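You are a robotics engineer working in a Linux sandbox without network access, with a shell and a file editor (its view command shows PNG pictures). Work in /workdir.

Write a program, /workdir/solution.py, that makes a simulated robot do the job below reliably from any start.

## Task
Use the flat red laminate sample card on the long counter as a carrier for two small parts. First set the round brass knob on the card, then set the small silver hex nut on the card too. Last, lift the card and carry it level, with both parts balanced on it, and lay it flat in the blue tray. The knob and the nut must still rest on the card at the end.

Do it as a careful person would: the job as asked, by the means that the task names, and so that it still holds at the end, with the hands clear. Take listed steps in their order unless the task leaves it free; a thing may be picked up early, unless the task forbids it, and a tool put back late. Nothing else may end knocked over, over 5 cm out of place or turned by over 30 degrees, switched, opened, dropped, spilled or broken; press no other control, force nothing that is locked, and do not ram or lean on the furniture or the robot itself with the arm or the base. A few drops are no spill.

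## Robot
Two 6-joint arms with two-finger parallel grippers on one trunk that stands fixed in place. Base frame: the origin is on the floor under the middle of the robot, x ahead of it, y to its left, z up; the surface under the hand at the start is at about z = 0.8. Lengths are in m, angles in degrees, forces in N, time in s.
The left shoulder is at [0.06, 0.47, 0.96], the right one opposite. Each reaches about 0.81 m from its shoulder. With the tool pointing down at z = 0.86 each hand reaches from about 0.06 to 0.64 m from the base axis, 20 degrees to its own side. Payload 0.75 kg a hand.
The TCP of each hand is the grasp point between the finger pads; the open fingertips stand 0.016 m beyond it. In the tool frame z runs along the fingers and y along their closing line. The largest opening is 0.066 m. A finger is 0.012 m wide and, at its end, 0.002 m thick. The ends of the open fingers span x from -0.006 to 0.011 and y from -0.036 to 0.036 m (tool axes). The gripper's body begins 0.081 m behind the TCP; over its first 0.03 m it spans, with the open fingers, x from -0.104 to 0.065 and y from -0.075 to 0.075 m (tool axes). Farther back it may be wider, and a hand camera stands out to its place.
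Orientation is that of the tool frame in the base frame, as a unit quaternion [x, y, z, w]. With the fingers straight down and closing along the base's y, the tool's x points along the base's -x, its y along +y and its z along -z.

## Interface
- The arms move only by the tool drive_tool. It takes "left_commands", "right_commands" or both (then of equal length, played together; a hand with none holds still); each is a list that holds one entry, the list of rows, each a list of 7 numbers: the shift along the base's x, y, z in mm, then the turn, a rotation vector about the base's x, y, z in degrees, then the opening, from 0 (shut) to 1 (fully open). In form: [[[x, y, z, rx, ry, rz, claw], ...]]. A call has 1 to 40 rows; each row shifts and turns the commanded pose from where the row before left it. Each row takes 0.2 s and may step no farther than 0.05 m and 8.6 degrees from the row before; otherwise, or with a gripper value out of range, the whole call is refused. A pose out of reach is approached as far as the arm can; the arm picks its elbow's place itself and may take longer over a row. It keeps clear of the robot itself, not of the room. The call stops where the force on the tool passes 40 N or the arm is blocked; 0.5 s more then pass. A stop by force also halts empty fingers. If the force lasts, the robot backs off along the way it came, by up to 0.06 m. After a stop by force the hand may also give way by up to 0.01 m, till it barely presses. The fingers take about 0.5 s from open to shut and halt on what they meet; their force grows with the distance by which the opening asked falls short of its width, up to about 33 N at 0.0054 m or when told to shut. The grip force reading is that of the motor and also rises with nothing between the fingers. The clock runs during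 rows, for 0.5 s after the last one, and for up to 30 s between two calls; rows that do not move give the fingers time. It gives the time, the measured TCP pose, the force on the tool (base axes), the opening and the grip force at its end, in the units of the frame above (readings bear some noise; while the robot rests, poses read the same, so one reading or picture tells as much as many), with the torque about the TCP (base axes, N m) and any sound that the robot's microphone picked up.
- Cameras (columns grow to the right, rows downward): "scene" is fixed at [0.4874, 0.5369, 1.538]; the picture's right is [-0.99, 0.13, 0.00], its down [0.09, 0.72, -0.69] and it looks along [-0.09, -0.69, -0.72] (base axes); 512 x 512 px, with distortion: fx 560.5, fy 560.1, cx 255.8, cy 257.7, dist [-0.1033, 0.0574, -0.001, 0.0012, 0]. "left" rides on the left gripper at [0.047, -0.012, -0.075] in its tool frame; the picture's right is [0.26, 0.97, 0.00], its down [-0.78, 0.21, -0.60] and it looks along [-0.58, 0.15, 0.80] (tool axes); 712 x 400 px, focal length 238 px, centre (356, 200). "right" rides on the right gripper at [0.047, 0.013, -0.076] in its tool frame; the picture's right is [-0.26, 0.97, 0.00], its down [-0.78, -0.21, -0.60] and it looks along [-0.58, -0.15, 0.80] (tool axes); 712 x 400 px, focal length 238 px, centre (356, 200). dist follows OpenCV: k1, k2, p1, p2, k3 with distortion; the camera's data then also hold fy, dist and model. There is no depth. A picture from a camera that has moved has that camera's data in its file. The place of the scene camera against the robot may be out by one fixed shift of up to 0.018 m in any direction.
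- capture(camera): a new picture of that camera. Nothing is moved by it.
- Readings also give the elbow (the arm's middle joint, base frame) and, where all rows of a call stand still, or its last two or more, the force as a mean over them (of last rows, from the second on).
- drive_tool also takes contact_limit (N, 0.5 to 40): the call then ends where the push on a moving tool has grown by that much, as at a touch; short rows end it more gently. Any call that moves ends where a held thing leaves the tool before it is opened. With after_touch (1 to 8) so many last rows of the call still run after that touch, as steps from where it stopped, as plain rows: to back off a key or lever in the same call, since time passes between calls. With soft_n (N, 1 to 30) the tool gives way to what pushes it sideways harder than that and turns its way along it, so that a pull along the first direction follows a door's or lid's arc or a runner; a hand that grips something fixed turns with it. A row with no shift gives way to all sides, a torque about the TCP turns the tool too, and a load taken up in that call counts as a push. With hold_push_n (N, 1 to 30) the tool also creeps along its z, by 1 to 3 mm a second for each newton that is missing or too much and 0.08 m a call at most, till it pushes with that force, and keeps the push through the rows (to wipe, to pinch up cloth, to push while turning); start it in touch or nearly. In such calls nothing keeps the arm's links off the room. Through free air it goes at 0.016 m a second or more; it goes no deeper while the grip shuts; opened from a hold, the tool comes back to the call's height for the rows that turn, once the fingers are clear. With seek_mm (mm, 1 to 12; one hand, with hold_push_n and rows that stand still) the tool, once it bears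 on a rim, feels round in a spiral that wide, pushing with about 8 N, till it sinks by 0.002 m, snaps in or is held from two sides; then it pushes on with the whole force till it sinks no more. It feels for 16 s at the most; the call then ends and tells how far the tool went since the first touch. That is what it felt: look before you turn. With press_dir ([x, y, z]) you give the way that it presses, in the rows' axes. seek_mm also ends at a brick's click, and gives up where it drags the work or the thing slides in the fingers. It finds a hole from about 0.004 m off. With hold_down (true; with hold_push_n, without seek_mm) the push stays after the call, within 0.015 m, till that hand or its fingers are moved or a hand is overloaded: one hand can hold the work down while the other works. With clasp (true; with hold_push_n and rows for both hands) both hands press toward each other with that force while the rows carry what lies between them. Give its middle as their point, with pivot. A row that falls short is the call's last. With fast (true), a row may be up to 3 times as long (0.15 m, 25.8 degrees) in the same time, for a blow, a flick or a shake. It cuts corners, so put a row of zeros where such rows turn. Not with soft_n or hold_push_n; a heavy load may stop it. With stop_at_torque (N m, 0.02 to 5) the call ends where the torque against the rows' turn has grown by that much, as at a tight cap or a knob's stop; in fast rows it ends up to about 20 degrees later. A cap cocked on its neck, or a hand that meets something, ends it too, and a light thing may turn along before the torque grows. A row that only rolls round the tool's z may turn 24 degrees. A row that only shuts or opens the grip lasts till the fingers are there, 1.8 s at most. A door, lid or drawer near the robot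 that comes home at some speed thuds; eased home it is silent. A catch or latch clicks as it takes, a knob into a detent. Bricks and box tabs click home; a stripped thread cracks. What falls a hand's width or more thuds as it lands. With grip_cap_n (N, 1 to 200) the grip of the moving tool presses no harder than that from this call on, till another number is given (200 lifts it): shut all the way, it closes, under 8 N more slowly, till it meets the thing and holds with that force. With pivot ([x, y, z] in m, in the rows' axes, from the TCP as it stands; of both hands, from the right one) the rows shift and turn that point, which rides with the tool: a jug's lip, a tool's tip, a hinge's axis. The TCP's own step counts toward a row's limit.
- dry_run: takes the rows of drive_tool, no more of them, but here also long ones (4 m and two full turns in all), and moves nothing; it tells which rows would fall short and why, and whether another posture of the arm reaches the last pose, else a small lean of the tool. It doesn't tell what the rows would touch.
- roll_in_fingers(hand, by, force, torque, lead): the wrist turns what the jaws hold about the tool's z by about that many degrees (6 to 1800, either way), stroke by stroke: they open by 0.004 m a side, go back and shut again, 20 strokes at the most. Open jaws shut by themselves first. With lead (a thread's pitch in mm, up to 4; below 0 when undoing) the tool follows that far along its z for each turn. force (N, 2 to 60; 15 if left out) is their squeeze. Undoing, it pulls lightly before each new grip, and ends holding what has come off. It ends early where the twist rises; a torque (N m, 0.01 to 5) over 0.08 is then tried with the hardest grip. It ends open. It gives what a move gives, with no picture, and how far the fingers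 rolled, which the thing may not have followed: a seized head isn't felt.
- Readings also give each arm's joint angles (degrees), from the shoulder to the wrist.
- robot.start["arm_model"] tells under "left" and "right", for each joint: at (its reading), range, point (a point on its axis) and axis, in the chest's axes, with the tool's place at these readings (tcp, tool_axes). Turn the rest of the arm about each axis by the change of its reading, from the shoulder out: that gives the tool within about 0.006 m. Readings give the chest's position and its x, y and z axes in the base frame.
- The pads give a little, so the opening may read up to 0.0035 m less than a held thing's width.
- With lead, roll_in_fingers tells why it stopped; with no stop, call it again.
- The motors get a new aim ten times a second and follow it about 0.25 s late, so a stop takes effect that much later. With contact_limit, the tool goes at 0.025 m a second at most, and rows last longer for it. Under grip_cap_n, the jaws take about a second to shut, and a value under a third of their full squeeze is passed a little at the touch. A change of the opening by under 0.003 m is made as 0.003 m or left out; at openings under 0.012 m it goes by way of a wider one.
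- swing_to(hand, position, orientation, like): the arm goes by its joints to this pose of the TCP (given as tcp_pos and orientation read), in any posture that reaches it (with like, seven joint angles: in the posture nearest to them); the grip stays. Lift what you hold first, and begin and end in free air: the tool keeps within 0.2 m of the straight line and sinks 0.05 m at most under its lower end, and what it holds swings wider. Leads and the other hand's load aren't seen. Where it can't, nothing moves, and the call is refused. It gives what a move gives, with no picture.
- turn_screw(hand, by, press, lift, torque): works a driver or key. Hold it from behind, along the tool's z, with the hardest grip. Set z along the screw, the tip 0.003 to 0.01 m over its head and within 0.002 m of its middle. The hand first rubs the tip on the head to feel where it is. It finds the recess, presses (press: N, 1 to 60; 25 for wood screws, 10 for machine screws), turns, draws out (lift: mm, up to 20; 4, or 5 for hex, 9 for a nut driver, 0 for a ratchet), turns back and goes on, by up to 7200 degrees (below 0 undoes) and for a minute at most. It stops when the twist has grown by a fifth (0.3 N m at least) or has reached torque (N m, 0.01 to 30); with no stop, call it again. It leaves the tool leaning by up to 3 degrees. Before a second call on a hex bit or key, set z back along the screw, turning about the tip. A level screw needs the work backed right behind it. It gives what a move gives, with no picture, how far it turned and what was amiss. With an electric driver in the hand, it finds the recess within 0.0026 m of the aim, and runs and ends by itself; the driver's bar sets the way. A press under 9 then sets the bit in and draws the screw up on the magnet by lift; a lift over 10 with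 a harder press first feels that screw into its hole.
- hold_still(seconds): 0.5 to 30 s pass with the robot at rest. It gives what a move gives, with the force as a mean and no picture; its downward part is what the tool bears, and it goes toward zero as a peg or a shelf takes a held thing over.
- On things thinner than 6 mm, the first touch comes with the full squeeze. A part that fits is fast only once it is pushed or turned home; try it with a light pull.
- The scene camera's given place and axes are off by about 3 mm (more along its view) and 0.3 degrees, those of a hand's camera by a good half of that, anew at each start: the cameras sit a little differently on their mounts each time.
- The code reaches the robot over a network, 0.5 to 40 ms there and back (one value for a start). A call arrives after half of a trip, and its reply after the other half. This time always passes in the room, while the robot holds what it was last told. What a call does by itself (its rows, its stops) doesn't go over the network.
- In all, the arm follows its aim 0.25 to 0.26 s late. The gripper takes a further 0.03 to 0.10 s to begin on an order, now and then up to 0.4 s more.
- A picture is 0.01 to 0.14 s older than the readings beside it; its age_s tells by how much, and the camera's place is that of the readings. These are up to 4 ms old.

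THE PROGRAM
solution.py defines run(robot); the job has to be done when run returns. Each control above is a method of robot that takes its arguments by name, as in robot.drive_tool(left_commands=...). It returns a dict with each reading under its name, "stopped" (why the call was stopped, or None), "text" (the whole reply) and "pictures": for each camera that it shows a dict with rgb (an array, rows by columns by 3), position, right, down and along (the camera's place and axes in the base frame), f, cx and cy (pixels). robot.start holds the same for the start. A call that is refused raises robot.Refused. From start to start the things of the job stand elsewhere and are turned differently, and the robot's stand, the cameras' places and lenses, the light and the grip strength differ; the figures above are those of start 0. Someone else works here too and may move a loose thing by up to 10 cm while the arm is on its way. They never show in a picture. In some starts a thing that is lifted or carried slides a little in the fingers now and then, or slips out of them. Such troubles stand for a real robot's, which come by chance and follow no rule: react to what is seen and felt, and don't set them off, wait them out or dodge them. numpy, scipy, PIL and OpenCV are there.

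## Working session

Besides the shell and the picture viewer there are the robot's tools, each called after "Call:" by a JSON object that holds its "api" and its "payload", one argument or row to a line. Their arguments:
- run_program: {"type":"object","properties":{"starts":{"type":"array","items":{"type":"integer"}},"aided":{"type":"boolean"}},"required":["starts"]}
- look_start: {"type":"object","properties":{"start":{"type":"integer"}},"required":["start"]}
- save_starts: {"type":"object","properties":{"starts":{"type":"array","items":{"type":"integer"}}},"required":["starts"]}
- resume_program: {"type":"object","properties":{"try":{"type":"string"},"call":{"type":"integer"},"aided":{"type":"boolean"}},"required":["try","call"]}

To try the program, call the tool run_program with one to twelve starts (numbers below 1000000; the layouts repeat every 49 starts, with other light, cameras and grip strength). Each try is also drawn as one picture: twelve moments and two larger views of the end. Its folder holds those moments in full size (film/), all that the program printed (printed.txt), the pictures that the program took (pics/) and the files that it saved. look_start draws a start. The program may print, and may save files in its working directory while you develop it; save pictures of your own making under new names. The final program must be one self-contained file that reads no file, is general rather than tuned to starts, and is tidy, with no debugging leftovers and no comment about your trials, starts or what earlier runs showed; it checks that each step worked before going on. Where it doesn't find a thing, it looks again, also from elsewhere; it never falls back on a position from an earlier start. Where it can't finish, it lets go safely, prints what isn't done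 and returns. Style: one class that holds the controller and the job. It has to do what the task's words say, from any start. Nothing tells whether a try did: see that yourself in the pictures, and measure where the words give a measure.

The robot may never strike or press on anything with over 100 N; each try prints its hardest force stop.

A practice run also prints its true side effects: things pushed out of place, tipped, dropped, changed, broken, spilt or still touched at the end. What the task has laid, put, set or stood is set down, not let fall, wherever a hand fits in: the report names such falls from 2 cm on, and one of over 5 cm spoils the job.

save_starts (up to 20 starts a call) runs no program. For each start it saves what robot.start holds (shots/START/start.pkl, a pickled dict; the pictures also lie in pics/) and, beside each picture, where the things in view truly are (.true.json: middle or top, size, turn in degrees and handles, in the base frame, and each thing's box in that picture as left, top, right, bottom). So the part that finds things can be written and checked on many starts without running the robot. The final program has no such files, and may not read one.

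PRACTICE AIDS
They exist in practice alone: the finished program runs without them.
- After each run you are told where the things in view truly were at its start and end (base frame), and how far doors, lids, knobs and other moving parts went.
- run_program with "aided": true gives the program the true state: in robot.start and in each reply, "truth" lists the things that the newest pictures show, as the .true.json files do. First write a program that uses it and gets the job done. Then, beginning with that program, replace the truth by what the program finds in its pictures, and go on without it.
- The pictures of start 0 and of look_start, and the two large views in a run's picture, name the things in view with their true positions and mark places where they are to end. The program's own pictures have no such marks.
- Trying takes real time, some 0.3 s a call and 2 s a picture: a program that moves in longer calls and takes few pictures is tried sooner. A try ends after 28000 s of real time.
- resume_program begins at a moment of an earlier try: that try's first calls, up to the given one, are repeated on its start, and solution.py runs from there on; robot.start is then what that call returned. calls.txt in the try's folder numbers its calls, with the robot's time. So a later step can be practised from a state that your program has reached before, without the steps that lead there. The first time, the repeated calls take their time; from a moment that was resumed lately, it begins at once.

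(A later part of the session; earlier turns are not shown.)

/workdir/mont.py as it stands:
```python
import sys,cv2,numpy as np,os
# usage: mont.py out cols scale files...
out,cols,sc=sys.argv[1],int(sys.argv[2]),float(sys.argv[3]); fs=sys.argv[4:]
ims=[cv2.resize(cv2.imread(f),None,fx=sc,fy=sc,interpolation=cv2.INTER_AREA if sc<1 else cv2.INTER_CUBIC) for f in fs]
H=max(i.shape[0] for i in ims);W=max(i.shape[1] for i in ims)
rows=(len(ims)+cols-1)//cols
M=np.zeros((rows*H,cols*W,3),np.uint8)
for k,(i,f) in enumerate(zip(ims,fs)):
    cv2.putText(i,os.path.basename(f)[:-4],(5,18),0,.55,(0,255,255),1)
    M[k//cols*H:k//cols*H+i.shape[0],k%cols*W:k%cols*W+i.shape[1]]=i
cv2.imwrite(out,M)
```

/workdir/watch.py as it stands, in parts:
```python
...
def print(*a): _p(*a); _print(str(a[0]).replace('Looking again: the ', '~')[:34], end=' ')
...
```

Call:
{"api": "run_program", "payload": {
  "starts": [227,228,229,230,231,232,233,234,235,236,237,238]
}}

```text
start 227: the program ran to its end; ended at 165 s after 121 calls; force stops 0; side effects: none; picture: runs/031_start227/film.png
truly, at the start (base frame, m): cabinet knob middle [0.369, 0.031, 0.813], turned 142.0 degrees; laminate sample middle [0.41, -0.133, 0.803], turned -53.0 degrees; hex nut middle [0.533, -0.041, 0.803], turned -43.0 degrees; parts tray middle [0.457, -0.35, 0.82], turned 82.0 degrees; disc sander switch middle [0.376, 0.38, 0.871], slid to -0.0 (shut 0.0, open 0.012); disc sander middle [0.373, 0.386, 0.856], turned -58.0 degrees; masonry bit middle [0.67, 0.049, 0.805], turned -82.0 degrees
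truly, at the end (base frame, m): cabinet knob middle [0.468, -0.354, 0.823], turned 163.0 degrees; laminate sample middle [0.451, -0.351, 0.807], turned -14.0 degrees; hex nut middle [0.426, -0.346, 0.813], turned -5.0 degrees; parts tray middle [0.457, -0.35, 0.82], turned 82.0 degrees; disc sander switch middle [0.376, 0.38, 0.871], slid to -0.0 (shut 0.0, open 0.012); disc sander middle [0.373, 0.386, 0.856], turned -58.0 degrees
truly, parts that move: disc sander switch slides from 0 (shut) to 12 (open) mm: -0 at the start, -0 to -0 on the way, -0 at the end
Done: the card lies in the tray with the knob and the nut on it.

start 228: the program ran to its end; ended at 221 s after 157 calls; force stops 0; side effects: none; picture: runs/031_start228/film.png
truly, at the start (base frame, m): cabinet knob middle [0.33, -0.04, 0.813], turned 55.0 degrees; laminate sample middle [0.454, -0.02, 0.803], turned 113.0 degrees; hex nut middle [0.498, -0.126, 0.803], turned -62.0 degrees; parts tray middle [0.519, -0.299, 0.82], turned -137.0 degrees; disc sander switch middle [0.376, 0.38, 0.871], slid to -0.0 (shut 0.0, open 0.012); disc sander middle [0.373, 0.386, 0.856], turned -58.0 degrees; masonry bit middle [0.67, 0.049, 0.805], turned -82.0 degrees
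truly, at the end (base frame, m): cabinet knob middle [0.595, -0.291, 0.823], turned -12.0 degrees; laminate sample middle [0.583, -0.303, 0.807], turned 44.0 degrees; hex nut middle [0.561, -0.315, 0.813], turned -66.0 degrees; parts tray middle [0.583, -0.297, 0.82], turned -136.0 degrees; disc sander switch middle [0.376, 0.38, 0.871], slid to -0.0 (shut 0.0, open 0.012); disc sander middle [0.373, 0.386, 0.856], turned -58.0 degrees
truly, parts that move: disc sander switch slides from 0 (shut) to 12 (open) mm: -0 at the start, -0 to -0 on the way, -0 at the end
Looking again: the card slipped out of the fingers.
Done: the card lies in the tray with the knob and the nut on it.

start 229: the program ran to its end; ended at 214 s after 155 calls; force stops 0; side effects: none; picture: runs/031_start229/film.png
truly, at the start (base frame, m): cabinet knob middle [0.46, 0.148, 0.813], turned -59.0 degrees; laminate sample middle [0.571, -0.078, 0.803], turned -124.0 degrees; hex nut middle [0.487, -0.018, 0.803], turned 153.0 degrees; parts tray middle [0.455, -0.293, 0.82], turned -49.0 degrees; disc sander switch middle [0.376, 0.38, 0.871], slid to -0.0 (shut 0.0, open 0.012); disc sander middle [0.373, 0.386, 0.856], turned -58.0 degrees; masonry bit middle [0.67, 0.049, 0.805], turned -82.0 degrees
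truly, at the end (base frame, m): cabinet knob middle [0.458, -0.301, 0.823], turned 176.0 degrees; laminate sample middle [0.463, -0.289, 0.807], turned -119.0 degrees; hex nut middle [0.472, -0.264, 0.813], turned -178.0 degrees; parts tray middle [0.456, -0.293, 0.82], turned -48.0 degrees; disc sander switch middle [0.376, 0.38, 0.871], slid to -0.0 (shut 0.0, open 0.012); disc sander middle [0.373, 0.386, 0.856], turned -58.0 degrees
truly, parts that move: disc sander switch slides from 0 (shut) to 12 (open) mm: -0 at the start, -0 to -0 on the way, -0 at the end
Done: the card lies in the tray with the knob and the nut on it.

start 230: the program ran to its end; ended at 200 s after 143 calls; force stops 0; side effects: none; picture: runs/031_start230/film.png
truly, at the start (base frame, m): cabinet knob middle [0.4, 0.031, 0.813], turned -116.0 degrees; laminate sample middle [0.35, -0.068, 0.803], turned 158.0 degrees; hex nut middle [0.511, -0.089, 0.803], turned 93.0 degrees; parts tray middle [0.407, -0.36, 0.82], turned 100.0 degrees; masonry bit middle [0.67, 0.049, 0.805], turned -82.0 degrees; disc sander switch middle [0.376, 0.38, 0.871], slid to -0.0 (shut 0.0, open 0.012); disc sander middle [0.373, 0.386, 0.856], turned -58.0 degrees
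truly, at the end (base frame, m): cabinet knob middle [0.403, -0.361, 0.823], turned -134.0 degrees; laminate sample middle [0.416, -0.36, 0.807], turned 179.0 degrees; hex nut middle [0.441, -0.36, 0.813], turned 80.0 degrees; parts tray middle [0.408, -0.359, 0.82], turned 100.0 degrees; disc sander switch middle [0.376, 0.38, 0.871], slid to -0.0 (shut 0.0, open 0.012); disc sander middle [0.373, 0.386, 0.856], turned -58.0 degrees
truly, parts that move: disc sander switch slides from 0 (shut) to 12 (open) mm: -0 at the start, -0 to -0 on the way, -0 at the end
Looking again: the knob is not where it was.
Done: the card lies in the tray with the knob and the nut on it.

start 231: the program ran to its end; ended at 222 s after 155 calls; force stops 0; side effects: none; picture: runs/031_start231/film.png
truly, at the start (base frame, m): cabinet knob middle [0.362, 0.036, 0.813], turned -48.0 degrees; laminate sample middle [0.545, -0.076, 0.803], turned 55.0 degrees; hex nut middle [0.597, 0.018, 0.803], turned 74.0 degrees; parts tray middle [0.527, -0.298, 0.82], turned -9.0 degrees; disc sander switch middle [0.426, 0.38, 0.871], slid to -0.0 (shut 0.0, open 0.012); disc sander middle [0.423, 0.386, 0.856], turned -58.0 degrees; masonry bit middle [0.72, 0.049, 0.805], turned -82.0 degrees
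truly, at the end (base frame, m): cabinet knob middle [0.535, -0.301, 0.823], turned -85.0 degrees; laminate sample middle [0.518, -0.31, 0.807], turned 32.0 degrees; hex nut middle [0.494, -0.321, 0.813], turned 90.0 degrees; parts tray middle [0.527, -0.298, 0.82], turned -9.0 degrees; disc sander switch middle [0.426, 0.38, 0.871], slid to -0.0 (shut 0.0, open 0.012); disc sander middle [0.423, 0.386, 0.856], turned -58.0 degrees
truly, parts that move: disc sander switch slides from 0 (shut) to 12 (open) mm: -0 at the start, -0 to -0 on the way, -0 at the end
Done: the card lies in the tray with the knob and the nut on it.

start 232: the program ran to its end; ended at 167 s after 122 calls; force stops 0; side effects: none; picture: runs/031_start232/film.png
truly, at the start (base frame, m): cabinet knob middle [0.397, 0.124, 0.813], turned 24.0 degrees; laminate sample middle [0.365, 0.006, 0.803], turned 74.0 degrees; hex nut middle [0.491, -0.015, 0.803], turned -33.0 degrees; parts tray middle [0.579, -0.33, 0.82], turned -69.0 degrees; disc sander switch middle [0.426, 0.38, 0.871], slid to -0.0 (shut 0.0, open 0.012); disc sander middle [0.423, 0.386, 0.856], turned -58.0 degrees; masonry bit middle [0.72, 0.049, 0.805], turned -82.0 degrees
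truly, at the end (base frame, m): cabinet knob middle [0.587, -0.33, 0.823], turned -21.0 degrees; laminate sample middle [0.574, -0.342, 0.807], turned 45.0 degrees; hex nut middle [0.557, -0.36, 0.813], turned -59.0 degrees; parts tray middle [0.58, -0.33, 0.82], turned -69.0 degrees; disc sander switch middle [0.426, 0.38, 0.871], slid to -0.0 (shut 0.0, open 0.012); disc sander middle [0.423, 0.386, 0.856], turned -58.0 degrees
truly, parts that move: disc sander switch slides from 0 (shut) to 12 (open) mm: -0 at the start, -0 to -0 on the way, -0 at the end
Done: the card lies in the tray with the knob and the nut on it.

start 233: the program ran to its end; ended at 199 s after 152 calls; force stops 0; side effects: none; picture: runs/031_start233/film.png
truly, at the start (base frame, m): cabinet knob middle [0.375, 0.104, 0.813], turned 83.0 degrees; laminate sample middle [0.545, -0.019, 0.803], turned 97.0 degrees; hex nut middle [0.586, 0.077, 0.803], turned -64.0 degrees; parts tray middle [0.417, -0.229, 0.82], turned 164.0 degrees; disc sander middle [0.423, 0.436, 0.856], turned -58.0 degrees
truly, at the end (base frame, m): cabinet knob middle [0.422, -0.229, 0.823], turned 50.0 degrees; laminate sample middle [0.414, -0.242, 0.807], turned 59.0 degrees; hex nut middle [0.4, -0.268, 0.813], turned -121.0 degrees; parts tray middle [0.418, -0.229, 0.82], turned 164.0 degrees; disc sander switch middle [0.426, 0.43, 0.871], slid to -0.0 (shut 0.0, open 0.012); disc sander middle [0.423, 0.436, 0.856], turned -58.0 degrees
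truly, parts that move: disc sander switch slides from 0 (shut) to 12 (open) mm: -0 at the start, -0 to -0 on the way, -0 at the end
Done: the card lies in the tray with the knob and the nut on it.

start 234: the program ran to its end; ended at 179 s after 120 calls; force stops 0; side effects: none; picture: runs/031_start234/film.png
truly, at the start (base frame, m): cabinet knob middle [0.579, 0.121, 0.813], turned 131.0 degrees; laminate sample middle [0.508, 0.023, 0.803], turned 75.0 degrees; hex nut middle [0.609, -0.07, 0.803], turned 10.0 degrees; parts tray middle [0.537, -0.285, 0.82], turned 29.0 degrees; disc sander switch middle [0.426, 0.43, 0.871], slid to -0.0 (shut 0.0, open 0.012); disc sander middle [0.423, 0.436, 0.856], turned -58.0 degrees; masonry bit middle [0.72, 0.099, 0.805], turned -82.0 degrees
truly, at the end (base frame, m): cabinet knob middle [0.531, -0.279, 0.823], turned 160.0 degrees; laminate sample middle [0.535, -0.296, 0.807], turned 105.0 degrees; hex nut middle [0.542, -0.32, 0.813], turned 60.0 degrees; parts tray middle [0.537, -0.285, 0.82], turned 29.0 degrees; disc sander switch middle [0.426, 0.43, 0.871], slid to -0.0 (shut 0.0, open 0.012); disc sander middle [0.423, 0.436, 0.856], turned -58.0 degrees
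truly, parts that move: disc sander switch slides from 0 (shut) to 12 (open) mm: -0 at the start, -0 to -0 on the way, -0 at the end
Done: the card lies in the tray with the knob and the nut on it.

start 235: the program ran to its end; ended at 173 s after 133 calls; force stops 0; side effects: none; picture: runs/031_start235/film.png
truly, at the start (base frame, m): cabinet knob middle [0.341, 0.109, 0.813], turned 32.0 degrees; laminate sample middle [0.323, -0.084, 0.803], turned -155.0 degrees; hex nut middle [0.442, -0.046, 0.803], turned 82.0 degrees; parts tray middle [0.418, -0.295, 0.82], turned 13.0 degrees; disc sander switch middle [0.376, 0.38, 0.871], slid to -0.0 (shut 0.0, open 0.012); disc sander middle [0.373, 0.386, 0.856], turned -58.0 degrees; masonry bit middle [0.67, 0.049, 0.805], turned -82.0 degrees
truly, at the end (base frame, m): cabinet knob middle [0.407, -0.296, 0.823], turned 38.0 degrees; laminate sample middle [0.425, -0.289, 0.807], turned -151.0 degrees; hex nut middle [0.448, -0.276, 0.813], turned 108.0 degrees; parts tray middle [0.418, -0.295, 0.82], turned 13.0 degrees; disc sander switch middle [0.376, 0.38, 0.871], slid to -0.0 (shut 0.0, open 0.012); disc sander middle [0.373, 0.386, 0.856], turned -58.0 degrees
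truly, parts that move: disc sander switch slides from 0 (shut) to 12 (open) mm: -0 at the start, -0 to -0 on the way, -0 at the end
Done: the card lies in the tray with the knob and the nut on it.

start 236: the program ran to its end; ended at 174 s after 119 calls; force stops 0; side effects: none; picture: runs/031_start236/film.png
truly, at the start (base frame, m): cabinet knob middle [0.45, 0.16, 0.813], turned 173.0 degrees; laminate sample middle [0.522, -0.063, 0.803], turned 7.0 degrees; hex nut middle [0.604, 0.033, 0.803], turned 63.0 degrees; parts tray middle [0.486, -0.317, 0.82], turned -68.0 degrees; disc sander middle [0.423, 0.386, 0.856], turned -58.0 degrees; masonry bit middle [0.72, 0.049, 0.805], turned -82.0 degrees
truly, at the end (base frame, m): cabinet knob middle [0.491, -0.312, 0.823], turned 147.0 degrees; laminate sample middle [0.482, -0.325, 0.807], turned 43.0 degrees; hex nut middle [0.464, -0.342, 0.813], turned 110.0 degrees; parts tray middle [0.489, -0.316, 0.82], turned -68.0 degrees; disc sander switch middle [0.426, 0.38, 0.871], slid to -0.0 (shut 0.0, open 0.012); disc sander middle [0.423, 0.386, 0.856], turned -58.0 degrees
truly, parts that move: disc sander switch slides from 0 (shut) to 12 (open) mm: -0 at the start, -0 to -0 on the way, -0 at the end
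Done: the card lies in the tray with the knob and the nut on it.

start 237: the program ran to its end; ended at 261 s after 188 calls; force stops 0; side effects: none; picture: runs/031_start237/film.png
truly, at the start (base frame, m): cabinet knob middle [0.47, 0.143, 0.813], turned -141.0 degrees; laminate sample middle [0.564, 0.001, 0.803], turned -70.0 degrees; hex nut middle [0.577, 0.124, 0.803], turned 96.0 degrees; parts tray middle [0.501, -0.249, 0.82], turned -168.0 degrees; disc sander switch middle [0.376, 0.48, 0.871], slid to -0.0 (shut 0.0, open 0.012); disc sander middle [0.373, 0.486, 0.856], turned -58.0 degrees; masonry bit middle [0.67, 0.149, 0.805], turned -82.0 degrees
truly, at the end (base frame, m): cabinet knob middle [0.499, -0.259, 0.823], turned -176.0 degrees; laminate sample middle [0.506, -0.242, 0.807], turned -121.0 degrees; hex nut middle [0.518, -0.22, 0.813], turned 42.0 degrees; parts tray middle [0.502, -0.248, 0.82], turned -168.0 degrees; disc sander switch middle [0.376, 0.48, 0.871], slid to -0.0 (shut 0.0, open 0.012); disc sander middle [0.373, 0.486, 0.856], turned -58.0 degrees
truly, parts that move: disc sander switch slides from 0 (shut) to 12 (open) mm: -0 at the start, -0 to -0 on the way, -0 at the end
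Looking again: the card slipped out of the fingers.
Done: the card lies in the tray with the knob and the nut on it.

start 238: the program ran to its end; ended at 165 s after 124 calls; force stops 0; side effects: none; picture: runs/031_start238/film.png
truly, at the start (base frame, m): cabinet knob middle [0.39, 0.076, 0.813], turned 102.0 degrees; laminate sample middle [0.472, -0.156, 0.803], turned 91.0 degrees; hex nut middle [0.541, -0.114, 0.803], turned 6.0 degrees; parts tray middle [0.427, -0.365, 0.82], turned 131.0 degrees; masonry bit middle [0.67, 0.049, 0.805], turned -82.0 degrees; disc sander middle [0.373, 0.386, 0.856], turned -58.0 degrees
truly, at the end (base frame, m): cabinet knob middle [0.439, -0.36, 0.823], turned 73.0 degrees; laminate sample middle [0.425, -0.371, 0.807], turned 46.0 degrees; hex nut middle [0.406, -0.388, 0.813], turned 0.0 degrees; parts tray middle [0.427, -0.365, 0.82], turned 131.0 degrees; disc sander switch middle [0.376, 0.38, 0.871], slid to -0.0 (shut 0.0, open 0.012); disc sander middle [0.373, 0.386, 0.856], turned -58.0 degrees
truly, parts that move: disc sander switch slides from 0 (shut) to 12 (open) mm: -0 at the start, -0 to -0 on the way, -0 at the end
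Done: the card lies in the tray with the knob and the nut on it.
```

```bash
cd /workdir && cmp solution.py runs/031_start228/solution.py && cmp solution.py sol.py && echo same; ls runs/031_start228/pics/*scene.png | xargs -n1 basename | tr '\n' ' '; python mont.py m.jpg 4 0.62 $(ls runs/031_start228/pics/*scene.png | sed -n '2,13p')
```

```text
same
000_scene.png 004_scene.png 009_scene.png 104_scene.png 109_scene.png 128_scene.png 138_scene.png 148_scene.png 165_scene.png 168_scene.png 
```

View /workdir/m.jpg

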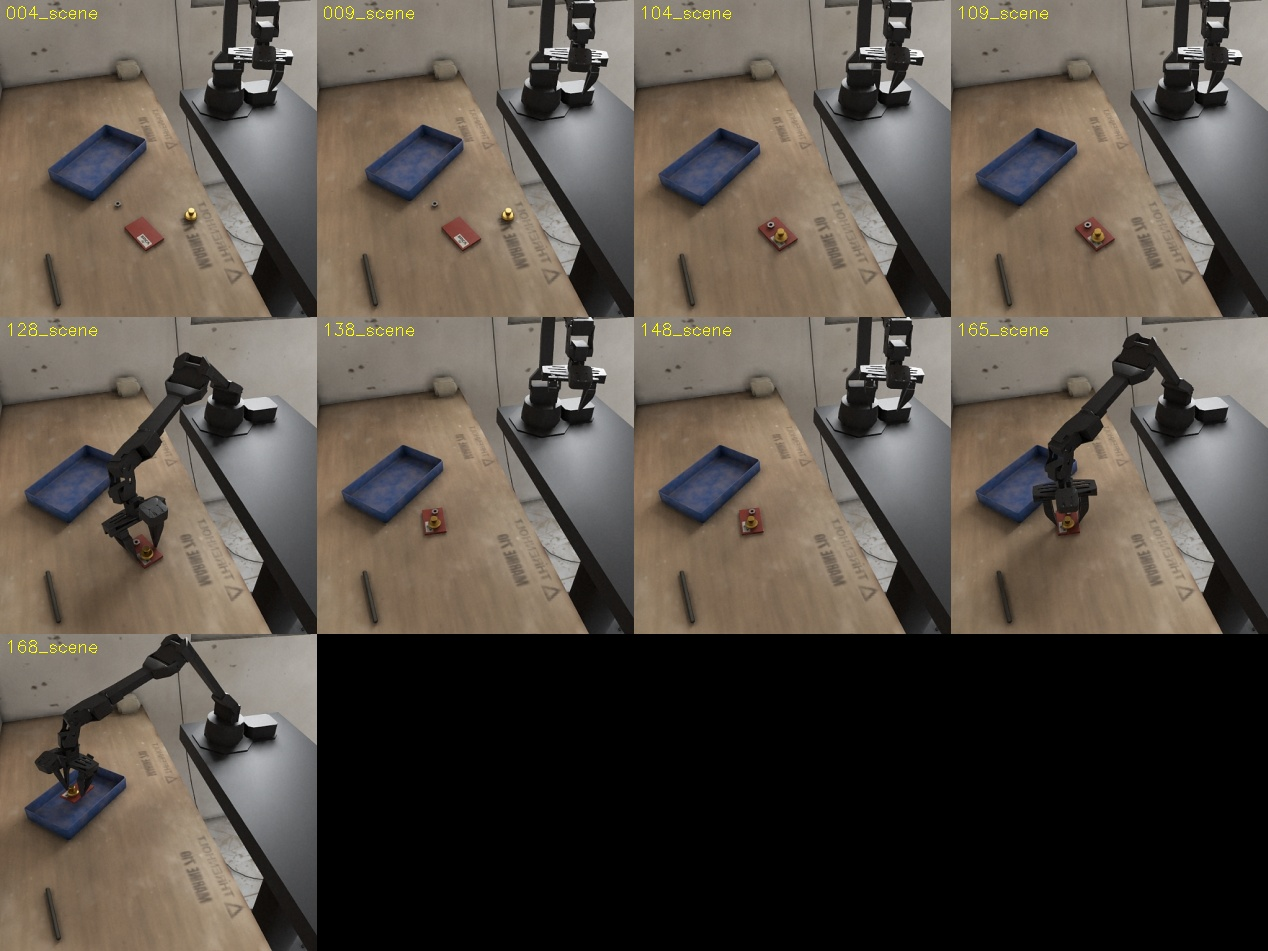

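View /workdir/runs/031_start228/film.png

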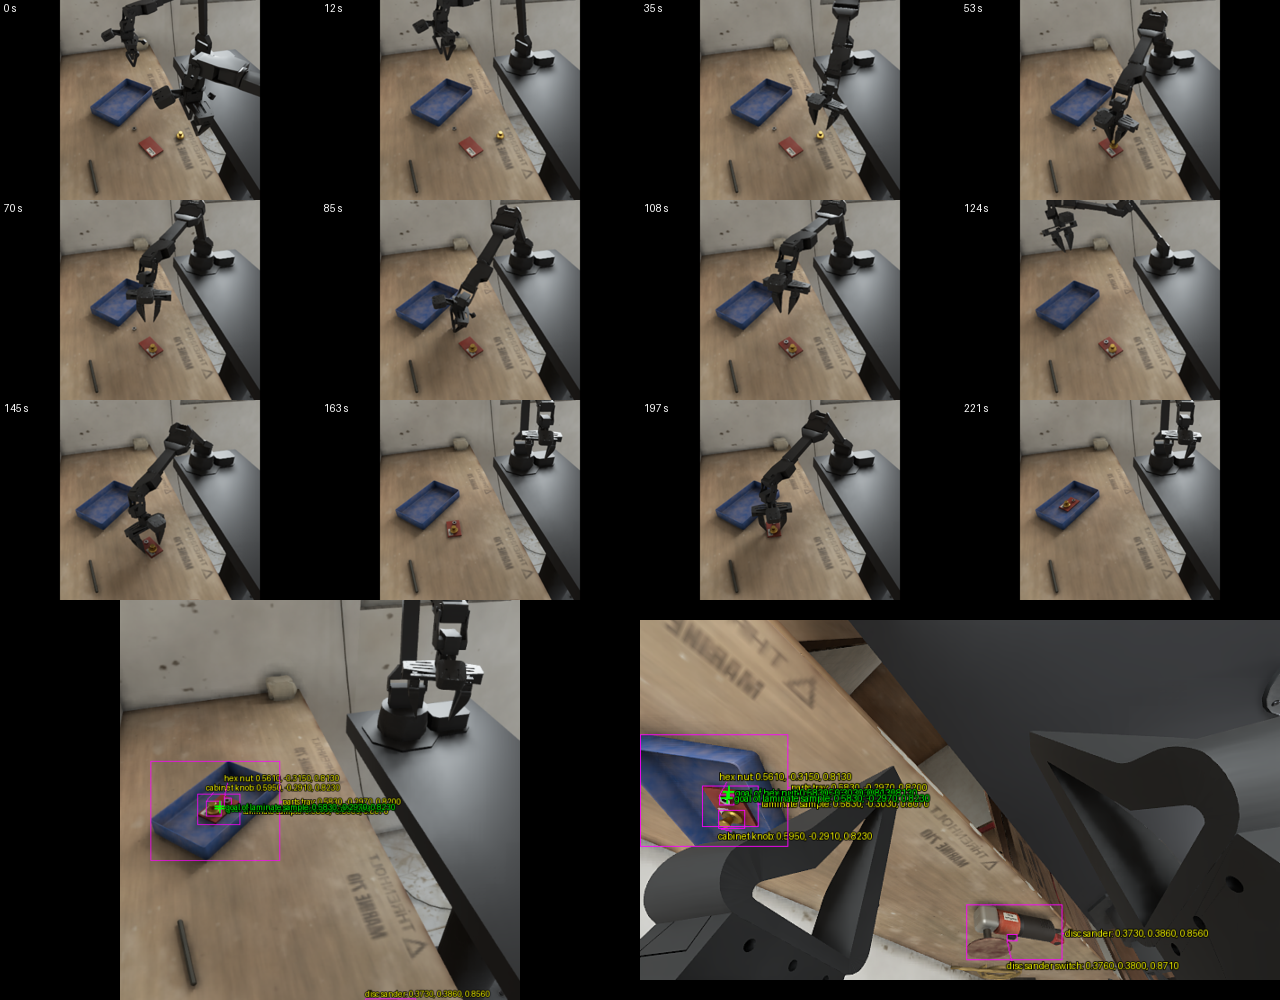

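```bash
cd /workdir && cmp solution.py sol_v11.py && echo identical && python3 -c "import ast;t=ast.parse(open('solution.py').read());print([ (type(n).__name__, getattr(n,'name','')) for n in t.body if isinstance(n,(ast.ClassDef,ast.FunctionDef))])" && grep -nE "open\(|truth|pickle|imwrite|\.save\(" solution.py; wc -l solution.py
```

```text
identical
[('ClassDef', 'CardCarrier'), ('FunctionDef', 'run')]
1093 solution.py
```

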